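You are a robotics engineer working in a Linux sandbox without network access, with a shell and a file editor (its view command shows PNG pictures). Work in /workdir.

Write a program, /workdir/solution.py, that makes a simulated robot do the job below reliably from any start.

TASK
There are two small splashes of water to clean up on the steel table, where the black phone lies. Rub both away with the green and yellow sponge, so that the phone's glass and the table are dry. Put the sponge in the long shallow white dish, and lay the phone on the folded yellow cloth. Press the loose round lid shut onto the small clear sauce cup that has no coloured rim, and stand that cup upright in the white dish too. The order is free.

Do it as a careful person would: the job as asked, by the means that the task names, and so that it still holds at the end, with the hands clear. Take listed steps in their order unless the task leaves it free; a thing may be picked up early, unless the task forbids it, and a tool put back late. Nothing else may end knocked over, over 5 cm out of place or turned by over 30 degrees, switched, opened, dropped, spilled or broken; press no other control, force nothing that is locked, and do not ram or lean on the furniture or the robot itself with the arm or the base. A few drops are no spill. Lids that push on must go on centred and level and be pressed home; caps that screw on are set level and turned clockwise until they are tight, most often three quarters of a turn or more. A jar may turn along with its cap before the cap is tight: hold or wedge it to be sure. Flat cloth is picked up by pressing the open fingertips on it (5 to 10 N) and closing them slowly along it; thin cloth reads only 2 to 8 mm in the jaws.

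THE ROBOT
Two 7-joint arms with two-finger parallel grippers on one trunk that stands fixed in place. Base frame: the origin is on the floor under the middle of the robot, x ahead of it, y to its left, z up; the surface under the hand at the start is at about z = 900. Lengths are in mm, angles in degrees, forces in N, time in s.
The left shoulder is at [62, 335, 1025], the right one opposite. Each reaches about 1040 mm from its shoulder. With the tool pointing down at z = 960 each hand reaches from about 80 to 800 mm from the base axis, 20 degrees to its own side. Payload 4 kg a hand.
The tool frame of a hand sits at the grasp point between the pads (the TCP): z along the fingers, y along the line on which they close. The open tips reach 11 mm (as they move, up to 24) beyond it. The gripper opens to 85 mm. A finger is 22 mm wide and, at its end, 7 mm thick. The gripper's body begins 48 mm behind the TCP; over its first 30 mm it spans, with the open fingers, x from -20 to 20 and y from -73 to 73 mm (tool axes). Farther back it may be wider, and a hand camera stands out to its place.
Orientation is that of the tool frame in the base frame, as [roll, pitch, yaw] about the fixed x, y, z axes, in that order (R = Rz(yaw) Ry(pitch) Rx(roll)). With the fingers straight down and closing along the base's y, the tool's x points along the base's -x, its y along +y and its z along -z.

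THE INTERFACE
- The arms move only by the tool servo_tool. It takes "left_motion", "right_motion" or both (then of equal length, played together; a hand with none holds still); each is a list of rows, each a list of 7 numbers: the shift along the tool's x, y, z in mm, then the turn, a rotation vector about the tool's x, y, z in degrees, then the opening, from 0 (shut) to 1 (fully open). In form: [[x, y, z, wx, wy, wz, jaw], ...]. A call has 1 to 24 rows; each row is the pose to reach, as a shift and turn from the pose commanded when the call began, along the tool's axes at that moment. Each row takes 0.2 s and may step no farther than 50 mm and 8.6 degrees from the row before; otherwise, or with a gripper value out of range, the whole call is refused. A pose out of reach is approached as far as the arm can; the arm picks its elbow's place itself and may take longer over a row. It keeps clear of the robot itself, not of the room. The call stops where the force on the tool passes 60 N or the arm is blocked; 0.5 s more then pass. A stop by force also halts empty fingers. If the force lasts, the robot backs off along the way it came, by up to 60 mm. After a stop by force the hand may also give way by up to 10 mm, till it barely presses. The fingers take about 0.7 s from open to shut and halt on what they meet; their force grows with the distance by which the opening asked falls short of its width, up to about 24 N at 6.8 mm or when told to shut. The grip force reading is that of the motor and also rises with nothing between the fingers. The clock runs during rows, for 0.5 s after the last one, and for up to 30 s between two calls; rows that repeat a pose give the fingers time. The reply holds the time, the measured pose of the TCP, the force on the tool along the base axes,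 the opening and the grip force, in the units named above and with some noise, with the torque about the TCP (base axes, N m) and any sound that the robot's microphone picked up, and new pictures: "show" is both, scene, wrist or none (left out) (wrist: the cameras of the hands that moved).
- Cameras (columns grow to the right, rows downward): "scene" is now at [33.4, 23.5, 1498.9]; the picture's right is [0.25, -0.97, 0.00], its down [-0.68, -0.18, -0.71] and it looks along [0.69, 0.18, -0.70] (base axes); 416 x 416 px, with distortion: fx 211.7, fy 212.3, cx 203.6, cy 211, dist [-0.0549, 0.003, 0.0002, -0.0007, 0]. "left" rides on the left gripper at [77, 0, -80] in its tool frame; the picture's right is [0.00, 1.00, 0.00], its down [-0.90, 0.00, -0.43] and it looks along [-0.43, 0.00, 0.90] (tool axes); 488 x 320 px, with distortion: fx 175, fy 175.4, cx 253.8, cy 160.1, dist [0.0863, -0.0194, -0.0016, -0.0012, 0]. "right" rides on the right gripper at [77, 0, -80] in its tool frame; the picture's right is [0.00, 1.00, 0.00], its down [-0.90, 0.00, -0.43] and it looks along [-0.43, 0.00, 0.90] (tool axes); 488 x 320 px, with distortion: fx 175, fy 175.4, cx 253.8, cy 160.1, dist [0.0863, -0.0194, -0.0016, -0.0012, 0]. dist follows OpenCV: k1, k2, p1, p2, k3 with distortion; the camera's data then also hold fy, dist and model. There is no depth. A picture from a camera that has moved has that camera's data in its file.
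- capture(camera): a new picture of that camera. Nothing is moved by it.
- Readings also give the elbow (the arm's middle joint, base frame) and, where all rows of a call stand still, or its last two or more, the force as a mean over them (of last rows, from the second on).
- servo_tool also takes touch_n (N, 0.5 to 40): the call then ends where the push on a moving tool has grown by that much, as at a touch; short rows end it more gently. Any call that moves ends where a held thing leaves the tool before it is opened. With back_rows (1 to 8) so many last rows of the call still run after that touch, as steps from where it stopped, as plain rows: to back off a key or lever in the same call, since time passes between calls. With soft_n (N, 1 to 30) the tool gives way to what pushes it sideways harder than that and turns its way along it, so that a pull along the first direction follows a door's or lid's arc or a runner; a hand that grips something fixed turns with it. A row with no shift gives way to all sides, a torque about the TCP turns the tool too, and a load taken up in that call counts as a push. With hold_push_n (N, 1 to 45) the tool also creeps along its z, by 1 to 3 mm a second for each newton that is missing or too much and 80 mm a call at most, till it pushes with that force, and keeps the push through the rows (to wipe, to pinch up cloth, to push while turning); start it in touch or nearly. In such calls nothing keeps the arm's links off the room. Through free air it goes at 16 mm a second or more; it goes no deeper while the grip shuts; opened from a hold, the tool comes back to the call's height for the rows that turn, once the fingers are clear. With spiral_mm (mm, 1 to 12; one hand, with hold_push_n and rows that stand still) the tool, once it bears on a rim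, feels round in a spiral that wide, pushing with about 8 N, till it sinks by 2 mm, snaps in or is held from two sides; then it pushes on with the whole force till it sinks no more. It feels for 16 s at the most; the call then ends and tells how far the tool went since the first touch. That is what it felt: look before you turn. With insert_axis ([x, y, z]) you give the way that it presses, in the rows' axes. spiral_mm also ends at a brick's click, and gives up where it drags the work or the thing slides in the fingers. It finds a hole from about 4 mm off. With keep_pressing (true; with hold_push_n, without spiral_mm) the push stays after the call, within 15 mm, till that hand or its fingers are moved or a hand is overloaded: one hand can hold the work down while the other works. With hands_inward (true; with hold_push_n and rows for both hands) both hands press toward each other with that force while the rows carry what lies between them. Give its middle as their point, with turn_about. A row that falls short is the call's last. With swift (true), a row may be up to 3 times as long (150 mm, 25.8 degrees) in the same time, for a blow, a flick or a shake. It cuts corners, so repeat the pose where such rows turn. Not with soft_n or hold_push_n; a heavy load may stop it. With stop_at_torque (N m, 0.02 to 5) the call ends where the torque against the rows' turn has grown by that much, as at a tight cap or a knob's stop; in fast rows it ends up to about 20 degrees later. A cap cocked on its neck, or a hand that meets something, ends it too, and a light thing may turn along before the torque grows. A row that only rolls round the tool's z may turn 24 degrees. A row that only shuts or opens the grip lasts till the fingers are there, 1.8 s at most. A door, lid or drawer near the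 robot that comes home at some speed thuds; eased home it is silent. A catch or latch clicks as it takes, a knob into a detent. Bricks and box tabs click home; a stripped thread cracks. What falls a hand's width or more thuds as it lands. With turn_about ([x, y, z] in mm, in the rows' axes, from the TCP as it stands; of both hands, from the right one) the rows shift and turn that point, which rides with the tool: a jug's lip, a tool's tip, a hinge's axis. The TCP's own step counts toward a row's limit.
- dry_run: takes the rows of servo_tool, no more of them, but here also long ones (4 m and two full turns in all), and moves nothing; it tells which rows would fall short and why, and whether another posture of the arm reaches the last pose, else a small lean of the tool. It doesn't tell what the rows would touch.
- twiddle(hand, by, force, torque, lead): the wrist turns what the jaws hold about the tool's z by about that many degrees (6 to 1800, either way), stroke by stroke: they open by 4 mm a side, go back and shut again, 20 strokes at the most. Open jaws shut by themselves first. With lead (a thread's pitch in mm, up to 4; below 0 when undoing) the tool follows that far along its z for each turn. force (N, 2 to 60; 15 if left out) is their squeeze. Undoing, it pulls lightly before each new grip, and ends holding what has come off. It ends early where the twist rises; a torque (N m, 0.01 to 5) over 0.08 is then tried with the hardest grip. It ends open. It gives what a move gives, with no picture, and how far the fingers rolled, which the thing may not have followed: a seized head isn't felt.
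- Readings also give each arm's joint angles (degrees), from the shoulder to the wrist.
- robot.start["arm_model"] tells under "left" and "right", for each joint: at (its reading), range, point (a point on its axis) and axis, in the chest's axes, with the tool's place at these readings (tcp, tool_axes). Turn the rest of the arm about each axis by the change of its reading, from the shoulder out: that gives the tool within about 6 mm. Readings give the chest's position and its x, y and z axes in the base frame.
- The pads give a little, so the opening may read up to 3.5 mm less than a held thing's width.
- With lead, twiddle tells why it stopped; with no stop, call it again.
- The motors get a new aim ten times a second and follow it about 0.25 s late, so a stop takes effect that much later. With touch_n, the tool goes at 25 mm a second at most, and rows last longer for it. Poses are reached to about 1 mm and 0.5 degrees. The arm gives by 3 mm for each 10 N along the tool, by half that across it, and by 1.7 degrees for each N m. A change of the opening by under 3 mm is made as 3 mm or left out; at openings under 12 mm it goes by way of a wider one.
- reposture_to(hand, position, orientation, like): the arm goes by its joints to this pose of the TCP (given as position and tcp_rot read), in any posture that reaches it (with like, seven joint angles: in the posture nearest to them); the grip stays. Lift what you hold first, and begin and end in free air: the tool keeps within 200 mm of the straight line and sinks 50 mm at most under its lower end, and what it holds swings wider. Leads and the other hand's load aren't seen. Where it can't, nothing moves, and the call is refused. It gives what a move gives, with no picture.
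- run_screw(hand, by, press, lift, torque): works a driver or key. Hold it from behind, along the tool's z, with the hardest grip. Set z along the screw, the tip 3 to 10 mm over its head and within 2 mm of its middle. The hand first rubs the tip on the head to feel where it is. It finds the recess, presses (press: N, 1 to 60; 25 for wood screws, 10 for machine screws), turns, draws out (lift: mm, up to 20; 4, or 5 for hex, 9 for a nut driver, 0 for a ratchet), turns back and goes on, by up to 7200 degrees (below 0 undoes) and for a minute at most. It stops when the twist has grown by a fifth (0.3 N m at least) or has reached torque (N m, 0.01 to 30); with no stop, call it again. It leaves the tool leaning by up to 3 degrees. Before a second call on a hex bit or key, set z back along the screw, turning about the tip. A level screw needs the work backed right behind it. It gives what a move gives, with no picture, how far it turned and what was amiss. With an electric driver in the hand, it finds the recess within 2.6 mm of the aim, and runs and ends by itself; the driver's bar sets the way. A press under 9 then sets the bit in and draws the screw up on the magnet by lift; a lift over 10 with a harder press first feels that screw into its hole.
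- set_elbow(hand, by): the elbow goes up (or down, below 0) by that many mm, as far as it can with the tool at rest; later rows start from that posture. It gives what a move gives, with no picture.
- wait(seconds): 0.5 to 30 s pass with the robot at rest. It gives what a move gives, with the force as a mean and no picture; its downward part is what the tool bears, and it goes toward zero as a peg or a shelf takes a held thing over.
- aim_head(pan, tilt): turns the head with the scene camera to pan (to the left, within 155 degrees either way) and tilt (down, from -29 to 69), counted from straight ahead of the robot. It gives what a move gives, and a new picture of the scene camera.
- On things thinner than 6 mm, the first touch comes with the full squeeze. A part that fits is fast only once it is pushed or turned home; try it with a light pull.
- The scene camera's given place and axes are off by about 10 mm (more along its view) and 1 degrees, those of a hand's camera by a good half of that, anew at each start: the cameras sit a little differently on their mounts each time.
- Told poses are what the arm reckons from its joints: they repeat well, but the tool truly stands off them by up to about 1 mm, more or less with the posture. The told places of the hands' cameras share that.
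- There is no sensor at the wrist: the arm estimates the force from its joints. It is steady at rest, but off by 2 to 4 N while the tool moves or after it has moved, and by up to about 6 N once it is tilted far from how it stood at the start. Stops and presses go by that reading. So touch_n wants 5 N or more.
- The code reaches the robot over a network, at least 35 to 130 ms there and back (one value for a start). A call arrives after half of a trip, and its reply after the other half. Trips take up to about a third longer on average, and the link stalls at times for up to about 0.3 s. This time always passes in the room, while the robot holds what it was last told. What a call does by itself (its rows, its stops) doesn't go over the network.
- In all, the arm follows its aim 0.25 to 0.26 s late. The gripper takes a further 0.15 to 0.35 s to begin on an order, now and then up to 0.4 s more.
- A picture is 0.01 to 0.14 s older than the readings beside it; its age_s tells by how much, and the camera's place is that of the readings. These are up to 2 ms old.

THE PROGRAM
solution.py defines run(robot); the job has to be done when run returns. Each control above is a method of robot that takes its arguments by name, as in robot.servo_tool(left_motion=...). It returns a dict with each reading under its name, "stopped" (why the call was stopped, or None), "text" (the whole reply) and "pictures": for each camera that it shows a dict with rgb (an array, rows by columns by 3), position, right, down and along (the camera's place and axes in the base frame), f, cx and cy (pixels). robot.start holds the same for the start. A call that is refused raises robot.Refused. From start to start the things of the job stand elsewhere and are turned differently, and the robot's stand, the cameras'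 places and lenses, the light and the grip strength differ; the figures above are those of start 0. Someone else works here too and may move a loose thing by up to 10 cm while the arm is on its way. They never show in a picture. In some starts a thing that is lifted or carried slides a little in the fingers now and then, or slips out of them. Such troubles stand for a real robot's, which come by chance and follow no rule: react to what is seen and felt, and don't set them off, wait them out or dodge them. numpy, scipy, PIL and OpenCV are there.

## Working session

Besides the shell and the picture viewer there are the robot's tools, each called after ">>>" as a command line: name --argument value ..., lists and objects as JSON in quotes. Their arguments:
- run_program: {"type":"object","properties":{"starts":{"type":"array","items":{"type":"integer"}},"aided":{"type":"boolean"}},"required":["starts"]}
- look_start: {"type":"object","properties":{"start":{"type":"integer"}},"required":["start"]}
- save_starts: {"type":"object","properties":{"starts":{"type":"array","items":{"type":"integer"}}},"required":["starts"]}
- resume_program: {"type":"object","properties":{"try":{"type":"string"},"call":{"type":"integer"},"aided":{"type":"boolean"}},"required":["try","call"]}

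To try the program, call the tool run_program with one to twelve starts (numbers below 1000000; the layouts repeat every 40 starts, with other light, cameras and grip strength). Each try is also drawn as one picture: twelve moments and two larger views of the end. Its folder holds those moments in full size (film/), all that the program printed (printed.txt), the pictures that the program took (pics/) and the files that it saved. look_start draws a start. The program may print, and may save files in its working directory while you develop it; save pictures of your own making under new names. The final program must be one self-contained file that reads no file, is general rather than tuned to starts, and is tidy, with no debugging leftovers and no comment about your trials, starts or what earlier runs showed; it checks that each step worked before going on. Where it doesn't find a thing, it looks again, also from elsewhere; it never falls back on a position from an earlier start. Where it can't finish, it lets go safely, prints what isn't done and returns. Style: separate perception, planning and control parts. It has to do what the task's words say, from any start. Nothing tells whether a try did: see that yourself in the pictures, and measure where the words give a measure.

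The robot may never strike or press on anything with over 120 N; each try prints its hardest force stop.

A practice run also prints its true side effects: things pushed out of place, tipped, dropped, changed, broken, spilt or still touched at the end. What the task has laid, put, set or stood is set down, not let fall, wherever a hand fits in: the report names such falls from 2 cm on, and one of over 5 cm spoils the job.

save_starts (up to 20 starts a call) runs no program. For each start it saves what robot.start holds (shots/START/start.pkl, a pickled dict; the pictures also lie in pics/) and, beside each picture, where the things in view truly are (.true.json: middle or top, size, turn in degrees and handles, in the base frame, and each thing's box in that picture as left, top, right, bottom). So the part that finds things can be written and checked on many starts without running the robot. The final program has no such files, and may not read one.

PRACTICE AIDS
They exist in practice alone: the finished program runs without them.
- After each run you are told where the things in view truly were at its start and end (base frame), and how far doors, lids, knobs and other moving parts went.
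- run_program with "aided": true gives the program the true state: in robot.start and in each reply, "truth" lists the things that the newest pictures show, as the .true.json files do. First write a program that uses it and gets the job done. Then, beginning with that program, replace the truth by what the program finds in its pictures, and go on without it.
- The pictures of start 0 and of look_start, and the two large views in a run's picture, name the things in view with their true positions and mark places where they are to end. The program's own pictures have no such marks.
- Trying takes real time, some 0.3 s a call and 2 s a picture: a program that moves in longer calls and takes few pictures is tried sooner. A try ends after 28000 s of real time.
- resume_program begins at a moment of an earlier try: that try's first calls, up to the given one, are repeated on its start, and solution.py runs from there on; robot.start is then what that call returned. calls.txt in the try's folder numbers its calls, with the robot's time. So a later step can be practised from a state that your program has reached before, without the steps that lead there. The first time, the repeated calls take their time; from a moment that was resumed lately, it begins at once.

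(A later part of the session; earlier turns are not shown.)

>>> run_program --starts '[2059,2069,2070,2071,2072,2073,2074,2075,2076,2077,2078,2079]' --aided false

```text
start 2059: the program ran to its end; ended at 396 s after 212 calls; force stops 0; side effects: none; picture: runs/039_start2059/film.png
truly, at the start (base frame, mm): sponge middle [416.0, -29.0, 916.0]; ladle rest top [420.0, 186.0, 904.0], turned 173.0 degrees; sauce cup middle [557.0, -55.0, 920.0], turned -3.0 degrees; ladle rest middle [420.0, 186.0, 912.0], turned 173.0 degrees; mobile phone middle [700.0, -244.0, 904.0], turned -64.0 degrees; folded cleaning cloth middle [655.0, 104.0, 910.0], turned 100.0 degrees; lid side flap middle [540.0, -382.0, 933.0], turned to 15.7 degrees (shut 104.0, open 0.0)
truly, at the end (base frame, mm): sponge middle [409.0, 132.0, 920.0]; ladle rest top [420.0, 186.0, 904.0], turned 173.0 degrees; sauce cup middle [426.0, 244.0, 924.0], turned 36.0 degrees; ladle rest middle [420.0, 186.0, 912.0], turned 173.0 degrees; mobile phone middle [657.0, 106.0, 925.0], turned -51.0 degrees; folded cleaning cloth middle [655.0, 104.0, 910.0], turned 100.0 degrees; box lid middle [429.0, -668.0, 961.0], turned to 98.4 degrees (shut 98.0, open 0.0); fried-chicken box middle [458.0, -656.0, 959.0], turned -67.0 degrees; fried-chicken box middle [599.0, -515.0, 987.0], turned 80.0 degrees; box lid middle [515.0, -494.0, 916.0], turned to 7.8 degrees (shut 98.0, open 0.0); fried-chicken box middle [604.0, -600.0, 982.0], turned 54.0 degrees; box lid middle [538.0, -542.0, 916.0], turned to 9.8 degrees (shut 98.0, open 0.0); lid side flap middle [500.0, -609.0, 908.0], turned to 1.3 degrees (shut 104.0, open 0.0); lid side flap middle [475.0, -639.0, 903.0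], turned to 3.6 degrees (shut 104.0, open 0.0); lid side flap middle [540.0, -382.0, 933.0], turned to 15.7 degrees (shut 104.0, open 0.0); corner tab middle [618.0, 519.0, 901.0], turned to 0.0 degrees (shut 88.0, open 0.0)
truly, parts that move: lid side flap turns from 104 (shut) to 0 (open) degrees: 15.7 at the start, 15.7 to 15.7 on the way, 15.7 at the end; corner tab turns from 89 (shut) to 0 (open) degrees: 0 at the start, 0 to 0 on the way, 0 at the end; corner tab turns from 88 (shut) to 0 (open) degrees: 0 at the start, 0 to 0 on the way, 0 at the end; lid side flap turns from 104 (shut) to 0 (open) degrees: 15.7 at the start, 15.7 to 15.7 on the way, 15.7 at the end; front wall panel turns from 83 (shut) to 0 (open) degrees: 0 at the start, 0 to 0 on the way, 0 at the end; lid side flap turns from 101 (shut) to 0 (open) degrees: -0 at the start, -0 to -0 on the way, -0 at the end; front wall panel turns from 82 (shut) to 0 (open) degrees: 0 at the start, 0 to 0 on the way, 0 at the end; box lid turns from 97 (shut) to 0 (open) degrees: -8 at the start, -8 to -8 on the way, -8 at the end

start 2069: the program ran to its end; ended at 380 s after 201 calls; force stops 0; side effects: none; picture: runs/039_start2069/film.png
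truly, at the start (base frame, mm): sponge middle [435.0, 3.0, 916.0]; ladle rest top [437.0, 221.0, 904.0], turned 1.0 degrees; sauce cup middle [643.0, -65.0, 920.0], turned 148.0 degrees; ladle rest middle [437.0, 221.0, 912.0], turned 1.0 degrees; mobile phone middle [750.0, -194.0, 904.0], turned -64.0 degrees; folded cleaning cloth middle [699.0, 155.0, 910.0], turned -135.0 degrees; lid side flap middle [590.0, -332.0, 933.0], turned to 15.7 degrees (shut 104.0, open 0.0)
truly, at the end (base frame, mm): sponge middle [432.0, 162.0, 920.0]; ladle rest top [437.0, 221.0, 904.0], turned 1.0 degrees; sauce cup middle [437.0, 280.0, 924.0], turned 164.0 degrees; ladle rest middle [437.0, 221.0, 912.0], turned 1.0 degrees; mobile phone middle [695.0, 152.0, 925.0], turned -47.0 degrees; folded cleaning cloth middle [699.0, 155.0, 910.0], turned -135.0 degrees; box lid middle [479.0, -618.0, 961.0], turned to 98.4 degrees (shut 98.0, open 0.0); fried-chicken box middle [508.0, -606.0, 959.0], turned -67.0 degrees; lid side flap middle [525.0, -589.0, 903.0], turned to 3.6 degrees (shut 104.0, open 0.0); lid side flap middle [550.0, -559.0, 908.0], turned to 1.3 degrees (shut 104.0, open 0.0); box lid middle [565.0, -444.0, 916.0], turned to 7.8 degrees (shut 98.0, open 0.0); fried-chicken box middle [649.0, -465.0, 987.0], turned 80.0 degrees; fried-chicken box middle [654.0, -550.0, 982.0], turned 54.0 degrees; box lid middle [588.0, -492.0, 916.0], turned to 9.8 degrees (shut 98.0, open 0.0); sauce cup lid middle [437.0, 280.0, 942.0], turned -77.0 degrees; lid side flap middle [590.0, -332.0, 933.0], turned to 15.7 degrees (shut 104.0, open 0.0)
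truly, parts that move: lid side flap turns from 104 (shut) to 0 (open) degrees: 15.7 at the start, 1.3 to 15.7 on the way, 15.7 at the end; corner tab turns from 89 (shut) to 0 (open) degrees: 0 at the start, 0 to 0 on the way, 0 at the end; corner tab turns from 88 (shut) to 0 (open) degrees: 0 at the start, 0 to 0 on the way, 0 at the end; front wall panel turns from 83 (shut) to 0 (open) degrees: 0 at the start, 0 to 0 on the way, 0 at the end; front wall panel turns from 82 (shut) to 0 (open) degrees: 0 at the start, 0 to 0 on the way, 0 at the end; box lid turns from 98 (shut) to 0 (open) degrees: 98.4 at the start, 98.4 to 98.4 on the way, 98.4 at the end; box lid turns from 98 (shut) to 0 (open) degrees: 7.8 at the start, 7.8 to 7.8 on the way, 7.8 at the end; box lid turns from 98 (shut) to 0 (open) degrees: 9.8 at the start, 9.8 to 9.8 on the way, 9.8 at the end

start 2070: the program ran to its end; ended at 393 s after 210 calls; force stops 0; side effects: none; picture: runs/039_start2070/film.png
truly, at the start (base frame, mm): sponge middle [556.0, 205.0, 916.0]; ladle rest top [522.0, 408.0, 904.0], turned 168.0 degrees; sauce cup middle [593.0, 31.0, 920.0], turned 128.0 degrees; ladle rest middle [522.0, 408.0, 912.0], turned 168.0 degrees; mobile phone middle [732.0, -147.0, 904.0], turned -1.0 degrees; folded cleaning cloth middle [730.0, 205.0, 910.0], turned -90.0 degrees; lid side flap middle [590.0, -282.0, 933.0], turned to 15.7 degrees (shut 104.0, open 0.0); box lid middle [565.0, -394.0, 916.0], turned to 7.8 degrees (shut 98.0, open 0.0); fried-chicken box middle [649.0, -415.0, 987.0], turned 80.0 degrees; box lid middle [588.0, -442.0, 916.0], turned to 9.8 degrees (shut 98.0, open 0.0); lid side flap middle [550.0, -509.0, 908.0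], turned to 1.3 degrees (shut 104.0, open 0.0); box lid middle [710.0, -437.0, 935.0], turned to 1.5 degrees (shut 98.0, open 0.0); fried-chicken box middle [508.0, -556.0, 959.0], turned -67.0 degrees; fried-chicken box middle [654.0, -500.0, 982.0], turned 54.0 degrees; sauce cup lid middle [780.0, 30.0, 905.0], turned -90.0 degrees; lid side flap middle [795.0, -363.0, 964.0], turned to 1.9 degrees (shut 104.0, open 0.0)
truly, at the end (base frame, mm): sponge middle [511.0, 369.0, 920.0]; ladle rest top [522.0, 408.0, 904.0], turned 168.0 degrees; sauce cup middle [536.0, 470.0, 924.0], turned 173.0 degrees; ladle rest middle [522.0, 408.0, 912.0], turned 168.0 degrees; mobile phone middle [737.0, 203.0, 925.0], turned -49.0 degrees; folded cleaning cloth middle [730.0, 205.0, 910.0], turned -90.0 degrees; box lid middle [479.0, -568.0, 961.0], turned to 98.4 degrees (shut 98.0, open 0.0); fried-chicken box middle [508.0, -556.0, 959.0], turned -67.0 degrees; sauce cup lid middle [536.0, 470.0, 942.0], turned -59.0 degrees; lid side flap middle [550.0, -509.0, 908.0], turned to 1.3 degrees (shut 104.0, open 0.0); fried-chicken box middle [654.0, -500.0, 982.0], turned 54.0 degrees; fried-chicken box middle [649.0, -415.0, 987.0], turned 80.0 degrees; box lid middle [588.0, -442.0, 916.0], turned to 9.8 degrees (shut 98.0, open 0.0); box lid middle [565.0, -394.0, 916.0], turned to 7.8 degrees (shut 98.0, open 0.0); lid side flap middle [590.0, -282.0, 933.0], turned to 15.7 degrees (shut 104.0, open 0.0); fried-chicken box middle [751.0, -562.0, 1008.0], turned 24.0 degrees
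truly, parts that move: lid side flap turns from 104 (shut) to 0 (open) degrees: 15.7 at the start, 15.7 to 15.7 on the way, 15.7 at the end; box lid turns from 98 (shut) to 0 (open) degrees: 7.8 at the start, 7.8 to 7.8 on the way, 7.8 at the end; box lid turns from 98 (shut) to 0 (open) degrees: 9.8 at the start, 9.8 to 9.8 on the way, 9.8 at the end; lid side flap turns from 104 (shut) to 0 (open) degrees: 1.3 at the start, 1.3 to 1.3 on the way, 1.3 at the end; box lid turns from 98 (shut) to 0 (open) degrees: 1.5 at the start, 1.5 to 1.5 on the way, 1.5 at the end; lid side flap turns from 104 (shut) to 0 (open) degrees: 1.9 at the start, 1.9 to 1.9 on the way, 1.9 at the end; corner tab turns from 89 (shut) to 0 (open) degrees: 0 at the start, 0 to 0 on the way, 0 at the end; corner tab turns from 88 (shut) to 0 (open) degrees: 0 at the start, 0 to 0 on the way, 0 at the end

start 2071: the program ran to its end; ended at 367 s after 207 calls; force stops 0; side effects: none; picture: runs/039_start2071/film.png
truly, at the start (base frame, mm): sponge middle [410.0, -24.0, 916.0]; ladle rest top [450.0, 200.0, 904.0], turned 0.0 degrees; sauce cup middle [621.0, -58.0, 920.0], turned -120.0 degrees; ladle rest middle [450.0, 200.0, 912.0], turned 0.0 degrees; mobile phone middle [700.0, -194.0, 904.0], turned -64.0 degrees; folded cleaning cloth middle [680.0, 155.0, 910.0], turned -90.0 degrees; lid side flap middle [540.0, -332.0, 933.0], turned to 15.7 degrees (shut 104.0, open 0.0); box lid middle [515.0, -444.0, 916.0], turned to 7.8 degrees (shut 98.0, open 0.0); fried-chicken box middle [599.0, -465.0, 987.0], turned 80.0 degrees; lid side flap middle [774.0, 275.0, 1016.0], turned to -0.0 degrees (shut 101.0, open 0.0); rice meal box middle [685.0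, 395.0, 929.0], turned -88.0 degrees; box lid middle [538.0, -492.0, 916.0], turned to 9.8 degrees (shut 98.0, open 0.0); box lid middle [771.0, 398.0, 1025.0], turned to -8.0 degrees (shut 97.0, open 0.0); sauce cup lid middle [730.0, -20.0, 905.0], turned -90.0 degrees; lid side flap middle [745.0, -413.0, 964.0], turned to 1.9 degrees (shut 104.0, open 0.0); box lid middle [660.0, -487.0, 935.0], turned to 1.5 degrees (shut 98.0, open 0.0)
truly, at the end (base frame, mm): sponge middle [445.0, 143.0, 920.0]; ladle rest top [450.0, 200.0, 904.0], turned 0.0 degrees; sauce cup middle [451.0, 258.0, 924.0], turned -104.0 degrees; ladle rest middle [450.0, 200.0, 912.0], turned 0.0 degrees; mobile phone middle [686.0, 152.0, 925.0], turned -49.0 degrees; folded cleaning cloth middle [680.0, 155.0, 910.0], turned -90.0 degrees; box lid middle [429.0, -618.0, 961.0], turned to 98.4 degrees (shut 98.0, open 0.0); fried-chicken box middle [458.0, -606.0, 959.0], turned -67.0 degrees; fried-chicken box middle [599.0, -465.0, 987.0], turned 80.0 degrees; fried-chicken box middle [604.0, -550.0, 982.0], turned 54.0 degrees; lid side flap middle [500.0, -559.0, 908.0], turned to 1.3 degrees (shut 104.0, open 0.0); lid side flap middle [475.0, -589.0, 903.0], turned to 3.6 degrees (shut 104.0, open 0.0); box lid middle [515.0, -444.0, 916.0], turned to 7.8 degrees (shut 98.0, open 0.0); box lid middle [538.0, -492.0, 916.0], turned to 9.8 degrees (shut 98.0, open 0.0); lid side flap middle [540.0, -332.0, 933.0], turned to 15.7 degrees (shut 104.0, open 0.0); lid side flap middle [587.0, -635.0, 908.0], turned to 1.3 degrees (shut 104.0, open 0.0)
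truly, parts that move: lid side flap turns from 104 (shut) to 0 (open) degrees: 15.7 at the start, 15.7 to 15.7 on the way, 15.7 at the end; box lid turns from 98 (shut) to 0 (open) degrees: 7.8 at the start, 7.8 to 7.8 on the way, 7.8 at the end; lid side flap turns from 101 (shut) to 0 (open) degrees: -0 at the start, -0 to -0 on the way, -0 at the end; box lid turns from 98 (shut) to 0 (open) degrees: 9.8 at the start, 9.8 to 9.8 on the way, 9.8 at the end; box lid turns from 97 (shut) to 0 (open) degrees: -8 at the start, -8 to -8 on the way, -8 at the end; lid side flap turns from 104 (shut) to 0 (open) degrees: 1.9 at the start, 1.9 to 1.9 on the way, 1.9 at the end; box lid turns from 98 (shut) to 0 (open) degrees: 1.5 at the start, 1.5 to 1.5 on the way, 1.5 at the end; corner tab turns from 89 (shut) to 0 (open) degrees: 0 at the start, 0 to 0 on the way, 0 at the end

start 2072: the program ran to its end; ended at 365 s after 200 calls; force stops 0; side effects: none; picture: runs/039_start2072/film.png
truly, at the start (base frame, mm): sponge middle [433.0, -24.0, 916.0]; ladle rest top [470.0, 265.0, 904.0], turned 6.0 degrees; sauce cup middle [671.0, -51.0, 920.0], turned 0.0 degrees; ladle rest middle [470.0, 265.0, 912.0], turned 6.0 degrees; mobile phone middle [750.0, -194.0, 904.0], turned -64.0 degrees; folded cleaning cloth middle [674.0, 136.0, 910.0], turned 91.0 degrees; lid side flap middle [590.0, -332.0, 933.0], turned to 15.7 degrees (shut 104.0, open 0.0); box lid middle [566.0, -444.0, 916.0], turned to 7.8 degrees (shut 98.0, open 0.0); fried-chicken box middle [649.0, -465.0, 987.0], turned 80.0 degrees; box lid middle [589.0, -491.0, 916.0], turned to 9.8 degrees (shut 98.0, open 0.0); lid side flap middle [550.0, -559.0, 908.0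], turned to 1.3 degrees (shut 104.0, open 0.0); fried-chicken box middle [508.0, -606.0, 959.0], turned -67.0 degrees; box lid middle [479.0, -618.0, 961.0], turned to 98.4 degrees (shut 98.0, open 0.0); fried-chicken box middle [654.0, -550.0, 982.0], turned 54.0 degrees; box lid middle [710.0, -487.0, 935.0], turned to 1.5 degrees (shut 98.0, open 0.0); lid side flap middle [525.0, -588.0, 903.0], turned to 3.6 degrees (shut 104.0, open 0.0)
truly, at the end (base frame, mm): sponge middle [471.0, 207.0, 920.0]; ladle rest top [470.0, 265.0, 904.0], turned 6.0 degrees; sauce cup middle [464.0, 323.0, 924.0], turned 22.0 degrees; ladle rest middle [470.0, 265.0, 912.0], turned 6.0 degrees; mobile phone middle [668.0, 137.0, 925.0], turned -48.0 degrees; folded cleaning cloth middle [674.0, 136.0, 910.0], turned 91.0 degrees; box lid middle [479.0, -618.0, 961.0], turned to 98.4 degrees (shut 98.0, open 0.0); fried-chicken box middle [508.0, -606.0, 959.0], turned -67.0 degrees; lid side flap middle [525.0, -588.0, 903.0], turned to 3.6 degrees (shut 104.0, open 0.0); lid side flap middle [550.0, -559.0, 908.0], turned to 1.3 degrees (shut 104.0, open 0.0); sauce cup lid middle [464.0, 323.0, 942.0], turned -68.0 degrees; box lid middle [566.0, -444.0, 916.0], turned to 7.8 degrees (shut 98.0, open 0.0); fried-chicken box middle [649.0, -465.0, 987.0], turned 80.0 degrees; fried-chicken box middle [654.0, -550.0, 982.0], turned 54.0 degrees; box lid middle [589.0, -491.0, 916.0], turned to 9.8 degrees (shut 98.0, open 0.0); lid side flap middle [590.0, -332.0, 933.0], turned to 15.7 degrees (shut 104.0, open 0.0)
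truly, parts that move: lid side flap turns from 104 (shut) to 0 (open) degrees: 15.7 at the start, 15.7 to 15.7 on the way, 15.7 at the end; box lid turns from 98 (shut) to 0 (open) degrees: 7.8 at the start, 7.8 to 7.8 on the way, 7.8 at the end; box lid turns from 98 (shut) to 0 (open) degrees: 9.8 at the start, 9.8 to 9.8 on the way, 9.8 at the end; lid side flap turns from 104 (shut) to 0 (open) degrees: 1.3 at the start, 1.3 to 1.3 on the way, 1.3 at the end; box lid turns from 98 (shut) to 0 (open) degrees: 98.4 at the start, 98.4 to 98.4 on the way, 98.4 at the end; box lid turns from 98 (shut) to 0 (open) degrees: 1.5 at the start, 1.5 to 1.5 on the way, 1.5 at the end; lid side flap turns from 104 (shut) to 0 (open) degrees: 3.6 at the start, 3.6 to 3.6 on the way, 3.6 at the end; corner tab turns from 89 (shut) to 0 (open) degrees: 0 at the start, 0 to 0 on the way, 0 at the end

start 2073: the program ran to its end; ended at 374 s after 208 calls; force stops 0; side effects: none; picture: runs/039_start2073/film.png
truly, at the start (base frame, mm): sponge middle [540.0, -10.0, 916.0]; ladle rest top [524.0, 221.0, 904.0], turned -12.0 degrees; sauce cup middle [655.0, -61.0, 920.0], turned 70.0 degrees; ladle rest middle [524.0, 221.0, 912.0], turned -12.0 degrees; mobile phone middle [800.0, -194.0, 904.0], turned -64.0 degrees; folded cleaning cloth middle [755.0, 142.0, 910.0], turned 111.0 degrees; lid side flap middle [640.0, -332.0, 933.0], turned to 15.7 degrees (shut 104.0, open 0.0); box lid middle [615.0, -444.0, 916.0], turned to 7.8 degrees (shut 98.0, open 0.0); fried-chicken box middle [699.0, -465.0, 987.0], turned 80.0 degrees; box lid middle [638.0, -492.0, 916.0], turned to 9.8 degrees (shut 98.0, open 0.0)
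truly, at the end (base frame, mm): sponge middle [508.0, 165.0, 920.0]; ladle rest top [524.0, 221.0, 904.0], turned -12.0 degrees; sauce cup middle [536.0, 275.0, 924.0], turned 88.0 degrees; ladle rest middle [524.0, 221.0, 912.0], turned -12.0 degrees; mobile phone middle [751.0, 141.0, 925.0], turned -55.0 degrees; folded cleaning cloth middle [755.0, 142.0, 910.0], turned 111.0 degrees; box lid middle [529.0, -618.0, 961.0], turned to 98.4 degrees (shut 98.0, open 0.0); fried-chicken box middle [558.0, -606.0, 959.0], turned -67.0 degrees; lid side flap middle [600.0, -559.0, 908.0], turned to 1.3 degrees (shut 104.0, open 0.0); box lid middle [615.0, -444.0, 916.0], turned to 7.8 degrees (shut 98.0, open 0.0); box lid middle [638.0, -492.0, 916.0], turned to 9.8 degrees (shut 98.0, open 0.0); fried-chicken box middle [699.0, -465.0, 987.0], turned 80.0 degrees; sauce cup lid middle [536.0, 275.0, 942.0], turned -57.0 degrees; fried-chicken box middle [704.0, -550.0, 982.0], turned 54.0 degrees; lid side flap middle [640.0, -332.0, 933.0], turned to 15.7 degrees (shut 104.0, open 0.0); corner tab middle [718.0, 569.0, 901.0], turned to 0.0 degrees (shut 88.0, open 0.0)
truly, parts that move: lid side flap turns from 104 (shut) to 0 (open) degrees: 15.7 at the start, 1.3 to 15.7 on the way, 15.7 at the end; box lid turns from 98 (shut) to 0 (open) degrees: 7.8 at the start, 7.8 to 7.8 on the way, 7.8 at the end; box lid turns from 98 (shut) to 0 (open) degrees: 9.8 at the start, 9.8 to 9.8 on the way, 9.8 at the end; corner tab turns from 88 (shut) to 0 (open) degrees: 0 at the start, 0 to 0 on the way, 0 at the end; corner tab turns from 89 (shut) to 0 (open) degrees: 0 at the start, 0 to 0 on the way, 0 at the end; box lid turns from 98 (shut) to 0 (open) degrees: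 7.8 at the start, 1.5 to 7.8 on the way, 7.8 at the end; box lid turns from 98 (shut) to 0 (open) degrees: 98.4 at the start, 98.4 to 98.4 on the way, 98.4 at the end; lid side flap turns from 104 (shut) to 0 (open) degrees: 1.3 at the start, 1.3 to 1.3 on the way, 1.3 at the end

start 2074: the program ran to its end; ended at 414 s after 223 calls; force stops 0; side effects: none; picture: runs/039_start2074/film.png
truly, at the start (base frame, mm): sponge middle [454.0, 150.0, 916.0]; ladle rest top [489.0, 427.0, 904.0], turned 66.0 degrees; sauce cup middle [669.0, -13.0, 920.0], turned 175.0 degrees; ladle rest middle [489.0, 427.0, 912.0], turned 66.0 degrees; mobile phone middle [750.0, -144.0, 904.0], turned -64.0 degrees; folded cleaning cloth middle [755.0, 206.0, 910.0], turned -172.0 degrees; lid side flap middle [590.0, -282.0, 933.0], turned to 15.7 degrees (shut 104.0, open 0.0); box lid middle [565.0, -394.0, 916.0], turned to 7.8 degrees (shut 98.0, open 0.0)
truly, at the end (base frame, mm): sponge middle [522.0, 410.0, 920.0]; ladle rest top [489.0, 427.0, 904.0], turned 66.0 degrees; sauce cup middle [427.0, 455.0, 924.0], turned -134.0 degrees; ladle rest middle [489.0, 427.0, 912.0], turned 66.0 degrees; mobile phone middle [760.0, 202.0, 925.0], turned -51.0 degrees; folded cleaning cloth middle [755.0, 206.0, 910.0], turned -172.0 degrees; box lid middle [479.0, -568.0, 961.0], turned to 98.4 degrees (shut 98.0, open 0.0); sauce cup lid middle [427.0, 455.0, 942.0], turned -55.0 degrees; fried-chicken box middle [508.0, -556.0, 959.0], turned -67.0 degrees; lid side flap middle [550.0, -509.0, 908.0], turned to 1.3 degrees (shut 104.0, open 0.0); fried-chicken box middle [654.0, -500.0, 982.0], turned 54.0 degrees; fried-chicken box middle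 [649.0, -415.0, 987.0], turned 80.0 degrees; box lid middle [588.0, -442.0, 916.0], turned to 9.8 degrees (shut 98.0, open 0.0); box lid middle [565.0, -394.0, 916.0], turned to 7.8 degrees (shut 98.0, open 0.0); lid side flap middle [590.0, -282.0, 933.0], turned to 15.7 degrees (shut 104.0, open 0.0); fried-chicken box middle [756.0, -512.0, 1010.0], turned 44.0 degrees
truly, parts that move: lid side flap turns from 104 (shut) to 0 (open) degrees: 15.7 at the start, 1.3 to 15.7 on the way, 1.3 at the end; box lid turns from 98 (shut) to 0 (open) degrees: 7.8 at the start, 1.5 to 98.4 on the way, 1.5 at the end; corner tab turns from 89 (shut) to 0 (open) degrees: 0 at the start, 0 to 0 on the way, 0 at the end; corner tab turns from 88 (shut) to 0 (open) degrees: 0 at the start, 0 to 0 on the way, 0 at the end; box lid turns from 98 (shut) to 0 (open) degrees: 98.4 at the start, 98.4 to 98.4 on the way, 98.4 at the end; box lid turns from 98 (shut) to 0 (open) degrees: 7.8 at the start, 7.8 to 7.8 on the way, 7.8 at the end; lid side flap turns from 104 (shut) to 0 (open) degrees: 3.6 at the start, 3.6 to 3.6 on the way, 3.6 at the end; lid side flap turns from 104 (shut) to 0 (open) degrees: 1.3 at the start, 1.3 to 1.3 on the way, 1.3 at the end

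start 2075: the program ran to its end; ended at 392 s after 206 calls; force stops 0; side effects: none; picture: runs/039_start2075/film.png
truly, at the start (base frame, mm): sponge middle [494.0, 105.0, 916.0]; ladle rest top [507.0, 444.0, 904.0], turned 46.0 degrees; sauce cup middle [674.0, -52.0, 920.0], turned -3.0 degrees; ladle rest middle [507.0, 444.0, 912.0], turned 46.0 degrees; mobile phone middle [750.0, -194.0, 904.0], turned -64.0 degrees; folded cleaning cloth middle [708.0, 148.0, 910.0], turned 11.0 degrees; lid side flap middle [590.0, -332.0, 933.0], turned to 15.7 degrees (shut 104.0, open 0.0)
truly, at the end (base frame, mm): sponge middle [547.0, 401.0, 920.0]; ladle rest top [507.0, 444.0, 904.0], turned 46.0 degrees; sauce cup middle [465.0, 482.0, 924.0], turned 58.0 degrees; ladle rest middle [507.0, 444.0, 912.0], turned 46.0 degrees; mobile phone middle [709.0, 150.0, 925.0], turned -54.0 degrees; folded cleaning cloth middle [708.0, 148.0, 910.0], turned 11.0 degrees; sauce cup lid middle [465.0, 482.0, 942.0], turned -29.0 degrees; box lid middle [479.0, -618.0, 961.0], turned to 98.4 degrees (shut 98.0, open 0.0); fried-chicken box middle [508.0, -606.0, 959.0], turned -67.0 degrees; lid side flap middle [525.0, -589.0, 903.0], turned to 3.6 degrees (shut 104.0, open 0.0); lid side flap middle [550.0, -559.0, 908.0], turned to 1.3 degrees (shut 104.0, open 0.0); box lid middle [565.0, -444.0, 916.0], turned to 7.8 degrees (shut 98.0, open 0.0); fried-chicken box middle [649.0, -465.0, 987.0], turned 80.0 degrees; fried-chicken box middle [654.0, -550.0, 982.0], turned 54.0 degrees; box lid middle [588.0, -492.0, 916.0], turned to 9.8 degrees (shut 98.0, open 0.0); lid side flap middle [590.0, -332.0, 933.0], turned to 15.7 degrees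 (shut 104.0, open 0.0)
truly, parts that move: lid side flap turns from 104 (shut) to 0 (open) degrees: 15.7 at the start, 15.7 to 15.7 on the way, 15.7 at the end; corner tab turns from 89 (shut) to 0 (open) degrees: 0 at the start, 0 to 0 on the way, 0 at the end; corner tab turns from 88 (shut) to 0 (open) degrees: 0 at the start, 0 to 0 on the way, 0 at the end; front wall panel turns from 83 (shut) to 0 (open) degrees: 0 at the start, 0 to 0 on the way, 0 at the end; front wall panel turns from 82 (shut) to 0 (open) degrees: 0 at the start, 0 to 0 on the way, 0 at the end; box lid turns from 98 (shut) to 0 (open) degrees: 98.4 at the start, 98.4 to 98.4 on the way, 98.4 at the end; box lid turns from 98 (shut) to 0 (open) degrees: 7.8 at the start, 7.8 to 7.8 on the way, 7.8 at the end; lid side flap turns from 104 (shut) to 0 (open) degrees: 1.3 at the start, 1.3 to 1.3 on the way, 1.3 at the end

start 2076: the program ran to its end; ended at 394 s after 214 calls; force stops 0; side effects: none; picture: runs/039_start2076/film.png
truly, at the start (base frame, mm): sponge middle [531.0, -22.0, 916.0]; ladle rest top [500.0, 200.0, 904.0], turned 0.0 degrees; sauce cup middle [649.0, 1.0, 920.0], turned -105.0 degrees; ladle rest middle [500.0, 200.0, 912.0], turned 0.0 degrees; mobile phone middle [750.0, -194.0, 904.0], turned -64.0 degrees; folded cleaning cloth middle [730.0, 155.0, 910.0], turned -90.0 degrees; lid side flap middle [590.0, -332.0, 933.0], turned to 15.7 degrees (shut 104.0, open 0.0); box lid middle [566.0, -444.0, 916.0], turned to 7.8 degrees (shut 98.0, open 0.0); fried-chicken box middle [649.0, -465.0, 987.0], turned 80.0 degrees; box lid middle [589.0, -491.0, 916.0], turned to 9.8 degrees (shut 98.0, open 0.0); lid side flap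 middle [823.0, 275.0, 1016.0], turned to -0.0 degrees (shut 101.0, open 0.0); sauce cup lid middle [780.0, -20.0, 905.0], turned -90.0 degrees; rice meal box middle [735.0, 395.0, 929.0], turned -88.0 degrees
truly, at the end (base frame, mm): sponge middle [495.0, 143.0, 920.0]; ladle rest top [500.0, 200.0, 904.0], turned 0.0 degrees; sauce cup middle [499.0, 257.0, 924.0], turned -90.0 degrees; ladle rest middle [500.0, 200.0, 912.0], turned 0.0 degrees; mobile phone middle [730.0, 153.0, 925.0], turned -60.0 degrees; folded cleaning cloth middle [730.0, 155.0, 910.0], turned -90.0 degrees; box lid middle [479.0, -618.0, 961.0], turned to 98.4 degrees (shut 98.0, open 0.0); fried-chicken box middle [508.0, -606.0, 959.0], turned -67.0 degrees; lid side flap middle [525.0, -588.0, 903.0], turned to 3.6 degrees (shut 104.0, open 0.0); lid side flap middle [550.0, -559.0, 908.0], turned to 1.3 degrees (shut 104.0, open 0.0); fried-chicken box middle [649.0, -465.0, 987.0], turned 80.0 degrees; box lid middle [566.0, -444.0, 916.0], turned to 7.8 degrees (shut 98.0, open 0.0); fried-chicken box middle [654.0, -550.0, 982.0], turned 54.0 degrees; box lid middle [589.0, -491.0, 916.0], turned to 9.8 degrees (shut 98.0, open 0.0); lid side flap middle [590.0, -332.0, 933.0], turned to 15.7 degrees (shut 104.0, open 0.0); sauce cup lid middle [499.0, 257.0, 942.0], turned -75.0 degrees
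truly, parts that move: lid side flap turns from 104 (shut) to 0 (open) degrees: 15.7 at the start, 15.7 to 15.7 on the way, 15.7 at the end; box lid turns from 98 (shut) to 0 (open) degrees: 7.8 at the start, 7.8 to 7.8 on the way, 7.8 at the end; box lid turns from 98 (shut) to 0 (open) degrees: 9.8 at the start, 9.8 to 9.8 on the way, 9.8 at the end; lid side flap turns from 101 (shut) to 0 (open) degrees: -0 at the start, -0 to -0 on the way, -0 at the end; lid side flap turns from 104 (shut) to 0 (open) degrees: 15.7 at the start, 1.3 to 15.7 on the way, 15.7 at the end; corner tab turns from 89 (shut) to 0 (open) degrees: 0 at the start, 0 to 0 on the way, 0 at the end; corner tab turns from 88 (shut) to 0 (open) degrees: 0 at the start, 0 to 0 on the way, 0 at the end; front wall panel turns from 83 (shut) to 0 (open) degrees: 0 at the start, 0 to 0 on the way, 0 at the end

start 2077: the program ran to its end; ended at 396 s after 219 calls; force stops 0; side effects: none; picture: runs/039_start2077/film.png
truly, at the start (base frame, mm): sponge middle [399.0, -38.0, 916.0]; ladle rest top [430.0, 253.0, 904.0], turned 6.0 degrees; sauce cup middle [595.0, -108.0, 920.0], turned 123.0 degrees; ladle rest middle [430.0, 253.0, 912.0], turned 6.0 degrees; mobile phone middle [701.0, -184.0, 904.0], turned 3.0 degrees; folded cleaning cloth middle [656.0, 140.0, 910.0], turned 3.0 degrees; lid side flap middle [540.0, -332.0, 933.0], turned to 15.7 degrees (shut 104.0, open 0.0); box lid middle [515.0, -444.0, 916.0], turned to 7.8 degrees (shut 98.0, open 0.0); fried-chicken box middle [599.0, -465.0, 987.0], turned 80.0 degrees; box lid middle [538.0, -492.0, 916.0], turned to 9.8 degrees (shut 98.0, open 0.0); fried-chicken box middle [604.0, -550.0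, 982.0], turned 54.0 degrees; box lid middle [660.0, -487.0, 935.0], turned to 1.5 degrees (shut 98.0, open 0.0); lid side flap middle [500.0, -559.0, 908.0], turned to 1.3 degrees (shut 104.0, open 0.0); fried-chicken box middle [458.0, -606.0, 959.0], turned -67.0 degrees; lid side flap middle [745.0, -413.0, 964.0], turned to 1.9 degrees (shut 104.0, open 0.0); box lid middle [429.0, -618.0, 961.0], turned to 98.4 degrees (shut 98.0, open 0.0)
truly, at the end (base frame, mm): sponge middle [431.0, 195.0, 920.0]; ladle rest top [430.0, 253.0, 904.0], turned 6.0 degrees; sauce cup middle [424.0, 311.0, 924.0], turned 160.0 degrees; ladle rest middle [430.0, 253.0, 912.0], turned 6.0 degrees; mobile phone middle [650.0, 140.0, 925.0], turned 65.0 degrees; folded cleaning cloth middle [656.0, 140.0, 910.0], turned 3.0 degrees; box lid middle [429.0, -618.0, 961.0], turned to 98.4 degrees (shut 98.0, open 0.0); fried-chicken box middle [458.0, -606.0, 959.0], turned -67.0 degrees; fried-chicken box middle [599.0, -465.0, 987.0], turned 80.0 degrees; fried-chicken box middle [604.0, -550.0, 982.0], turned 54.0 degrees; lid side flap middle [500.0, -559.0, 908.0], turned to 1.3 degrees (shut 104.0, open 0.0); lid side flap middle [475.0, -589.0, 903.0], turned to 3.6 degrees (shut 104.0, open 0.0); box lid middle [515.0, -444.0, 916.0], turned to 7.8 degrees (shut 98.0, open 0.0); box lid middle [538.0, -492.0, 916.0], turned to 9.8 degrees (shut 98.0, open 0.0); sauce cup lid middle [424.0, 311.0, 942.0], turned -68.0 degrees; lid side flap middle [540.0, -332.0, 933.0], turned to 15.7 degrees (shut 104.0, open 0.0)
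truly, parts that move: lid side flap turns from 104 (shut) to 0 (open) degrees: 15.7 at the start, 15.7 to 15.7 on the way, 15.7 at the end; box lid turns from 98 (shut) to 0 (open) degrees: 7.8 at the start, 7.8 to 7.8 on the way, 7.8 at the end; box lid turns from 98 (shut) to 0 (open) degrees: 9.8 at the start, 9.8 to 9.8 on the way, 9.8 at the end; box lid turns from 98 (shut) to 0 (open) degrees: 1.5 at the start, 1.5 to 1.5 on the way, 1.5 at the end; lid side flap turns from 104 (shut) to 0 (open) degrees: 1.3 at the start, 1.3 to 1.3 on the way, 1.3 at the end; lid side flap turns from 104 (shut) to 0 (open) degrees: 1.9 at the start, 1.9 to 1.9 on the way, 1.9 at the end; box lid turns from 98 (shut) to 0 (open) degrees: 98.4 at the start, 98.4 to 98.4 on the way, 98.4 at the end; corner tab turns from 89 (shut) to 0 (open) degrees: 0 at the start, 0 to 0 on the way, 0 at the end

start 2078: the program ran to its end; ended at 406 s after 209 calls; force stops 0; side effects: none; picture: runs/039_start2078/film.png
truly, at the start (base frame, mm): sponge middle [485.0, 42.0, 916.0]; ladle rest top [485.0, 481.0, 904.0], turned 164.0 degrees; sauce cup middle [366.0, 32.0, 920.0], turned -86.0 degrees; ladle rest middle [485.0, 481.0, 912.0], turned 164.0 degrees; mobile phone middle [696.0, -163.0, 904.0], turned 164.0 degrees; folded cleaning cloth middle [647.0, 215.0, 910.0], turned 75.0 degrees; lid side flap middle [540.0, -282.0, 933.0], turned to 15.7 degrees (shut 104.0, open 0.0); box lid middle [515.0, -394.0, 916.0], turned to 7.8 degrees (shut 98.0, open 0.0); fried-chicken box middle [599.0, -415.0, 987.0], turned 80.0 degrees; sauce cup lid middle [730.0, 30.0, 905.0], turned -90.0 degrees
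truly, at the end (base frame, mm): sponge middle [464.0, 428.0, 920.0]; ladle rest top [485.0, 481.0, 904.0], turned 164.0 degrees; sauce cup middle [501.0, 538.0, 924.0], turned -103.0 degrees; ladle rest middle [485.0, 481.0, 912.0], turned 164.0 degrees; mobile phone middle [642.0, 212.0, 925.0], turned 135.0 degrees; folded cleaning cloth middle [647.0, 215.0, 910.0], turned 75.0 degrees; box lid middle [429.0, -568.0, 961.0], turned to 98.4 degrees (shut 98.0, open 0.0); fried-chicken box middle [458.0, -556.0, 959.0], turned -67.0 degrees; sauce cup lid middle [501.0, 538.0, 942.0], turned -92.0 degrees; fried-chicken box middle [604.0, -500.0, 982.0], turned 54.0 degrees; lid side flap middle [475.0, -539.0, 903.0], turned to 3.6 degrees (shut 104.0, open 0.0); lid side flap middle [500.0, -509.0, 908.0], turned to 1.3 degrees (shut 104.0, open 0.0); fried-chicken box middle [599.0, -415.0, 987.0], turned 80.0 degrees; box lid middle [538.0, -442.0, 916.0], turned to 9.8 degrees (shut 98.0, open 0.0); box lid middle [515.0, -394.0, 916.0], turned to 7.8 degrees (shut 98.0, open 0.0); lid side flap middle [587.0, -585.0, 908.0], turned to 1.3 degrees (shut 104.0, open 0.0)
truly, parts that move: lid side flap turns from 104 (shut) to 0 (open) degrees: 15.7 at the start, 1.3 to 15.7 on the way, 1.3 at the end; box lid turns from 98 (shut) to 0 (open) degrees: 7.8 at the start, 1.5 to 98.4 on the way, 98.4 at the end; lid side flap turns from 104 (shut) to 0 (open) degrees: 15.7 at the start, 15.7 to 15.7 on the way, 15.7 at the end; box lid turns from 98 (shut) to 0 (open) degrees: 7.8 at the start, 7.8 to 7.8 on the way, 7.8 at the end; corner tab turns from 89 (shut) to 0 (open) degrees: 0 at the start, 0 to 0 on the way, 0 at the end; corner tab turns from 88 (shut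) to 0 (open) degrees: 0 at the start, 0 to 0 on the way, 0 at the end; box lid turns from 97 (shut) to 0 (open) degrees: -8 at the start, -8 to -8 on the way, -8 at the end; lid side flap turns from 101 (shut) to 0 (open) degrees: -0 at the start, -0 to -0 on the way, -0 at the end

start 2079: the program ran to its end; ended at 373 s after 210 calls; force stops 0; side effects: none; picture: runs/039_start2079/film.png
truly, at the start (base frame, mm): sponge middle [456.0, -1.0, 916.0]; ladle rest top [502.0, 239.0, 904.0], turned -3.0 degrees; sauce cup middle [609.0, -21.0, 920.0], turned -54.0 degrees; ladle rest middle [502.0, 239.0, 912.0], turned -3.0 degrees; mobile phone middle [750.0, -194.0, 904.0], turned -64.0 degrees; folded cleaning cloth middle [706.0, 144.0, 910.0], turned 105.0 degrees; lid side flap middle [590.0, -332.0, 933.0], turned to 15.7 degrees (shut 104.0, open 0.0); box lid middle [565.0, -444.0, 916.0], turned to 7.8 degrees (shut 98.0, open 0.0); fried-chicken box middle [649.0, -465.0, 987.0], turned 80.0 degrees; box lid middle [588.0, -492.0, 916.0], turned to 9.8 degrees (shut 98.0, open 0.0); lid side flap middle [824.0, 275.0, 1016.0], turned to -0.0 degrees (shut 101.0, open 0.0); rice meal box middle [735.0, 395.0, 929.0], turned -88.0 degrees
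truly, at the end (base frame, mm): sponge middle [495.0, 182.0, 920.0]; ladle rest top [502.0, 239.0, 904.0], turned -3.0 degrees; sauce cup middle [505.0, 298.0, 924.0], turned -6.0 degrees; ladle rest middle [502.0, 239.0, 912.0], turned -3.0 degrees; mobile phone middle [700.0, 139.0, 925.0], turned -46.0 degrees; folded cleaning cloth middle [706.0, 144.0, 910.0], turned 105.0 degrees; box lid middle [479.0, -618.0, 961.0], turned to 98.4 degrees (shut 98.0, open 0.0); fried-chicken box middle [508.0, -606.0, 959.0], turned -67.0 degrees; lid side flap middle [525.0, -589.0, 903.0], turned to 3.6 degrees (shut 104.0, open 0.0); lid side flap middle [550.0, -559.0, 908.0], turned to 1.3 degrees (shut 104.0, open 0.0); box lid middle [565.0, -444.0, 916.0], turned to 7.8 degrees (shut 98.0, open 0.0); fried-chicken box middle [649.0, -465.0, 987.0], turned 80.0 degrees; fried-chicken box middle [654.0, -550.0, 982.0], turned 54.0 degrees; box lid middle [588.0, -492.0, 916.0], turned to 9.8 degrees (shut 98.0, open 0.0); sauce cup lid middle [505.0, 298.0, 942.0], turned -64.0 degrees; lid side flap middle [590.0, -332.0, 933.0], turned to 15.7 degrees (shut 104.0, open 0.0)
truly, parts that move: lid side flap turns from 104 (shut) to 0 (open) degrees: 15.7 at the start, 15.7 to 15.7 on the way, 15.7 at the end; box lid turns from 98 (shut) to 0 (open) degrees: 7.8 at the start, 7.8 to 7.8 on the way, 7.8 at the end; box lid turns from 98 (shut) to 0 (open) degrees: 9.8 at the start, 9.8 to 9.8 on the way, 9.8 at the end; lid side flap turns from 101 (shut) to 0 (open) degrees: -0 at the start, -0 to -0 on the way, -0 at the end; lid side flap turns from 104 (shut) to 0 (open) degrees: 15.7 at the start, 1.3 to 15.7 on the way, 15.7 at the end; corner tab turns from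 89 (shut) to 0 (open) degrees: 0 at the start, 0 to 0 on the way, 0 at the end; corner tab turns from 88 (shut) to 0 (open) degrees: 0 at the start, 0 to 0 on the way, 0 at the end; front wall panel turns from 83 (shut) to 0 (open) degrees: 0 at the start, 0 to 0 on the way, 0 at the end
```

```bash
cd /workdir && for d in runs/039_*; do echo "== $d: $(cat $d/printed.txt | tr '\n' '|')"; done; ls runs/039_start2059 runs/039_start2059/film; ls runs/039_start2059/pics | tail -12; grep -c . runs/039_start2059/calls.txt; tail -5 runs/039_start2059/calls.txt
```

```text
== runs/039_start2059: 
== runs/039_start2069: 
== runs/039_start2070: 
== runs/039_start2071: 
== runs/039_start2072: 
== runs/039_start2073: 
== runs/039_start2074: 
== runs/039_start2075: 
== runs/039_start2076: 
== runs/039_start2077: 
== runs/039_start2078: 
== runs/039_start2079: 
runs/039_start2059:
calls.txt
film
film.png
pics
printed.txt
solution.py

runs/039_start2059/film:
00_0s.png
01_20s.png
02_37s.png
03_91s.png
04_109s.png
05_130s.png
06_157s.png
07_189s.png
08_224s.png
09_286s.png
10_338s.png
11_396s.png
236_right.json
236_right.png
237_right.json
237_right.png
238_right.json
238_right.png
242_left.json
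242_left.png
243_left.json
243_left.png
244_left.json
244_left.png
212
208 390.8 s capture
209 391.0 s capture
210 391.4 s capture
211 393.3 s servo_tool
212 395.7 s servo_tool
```

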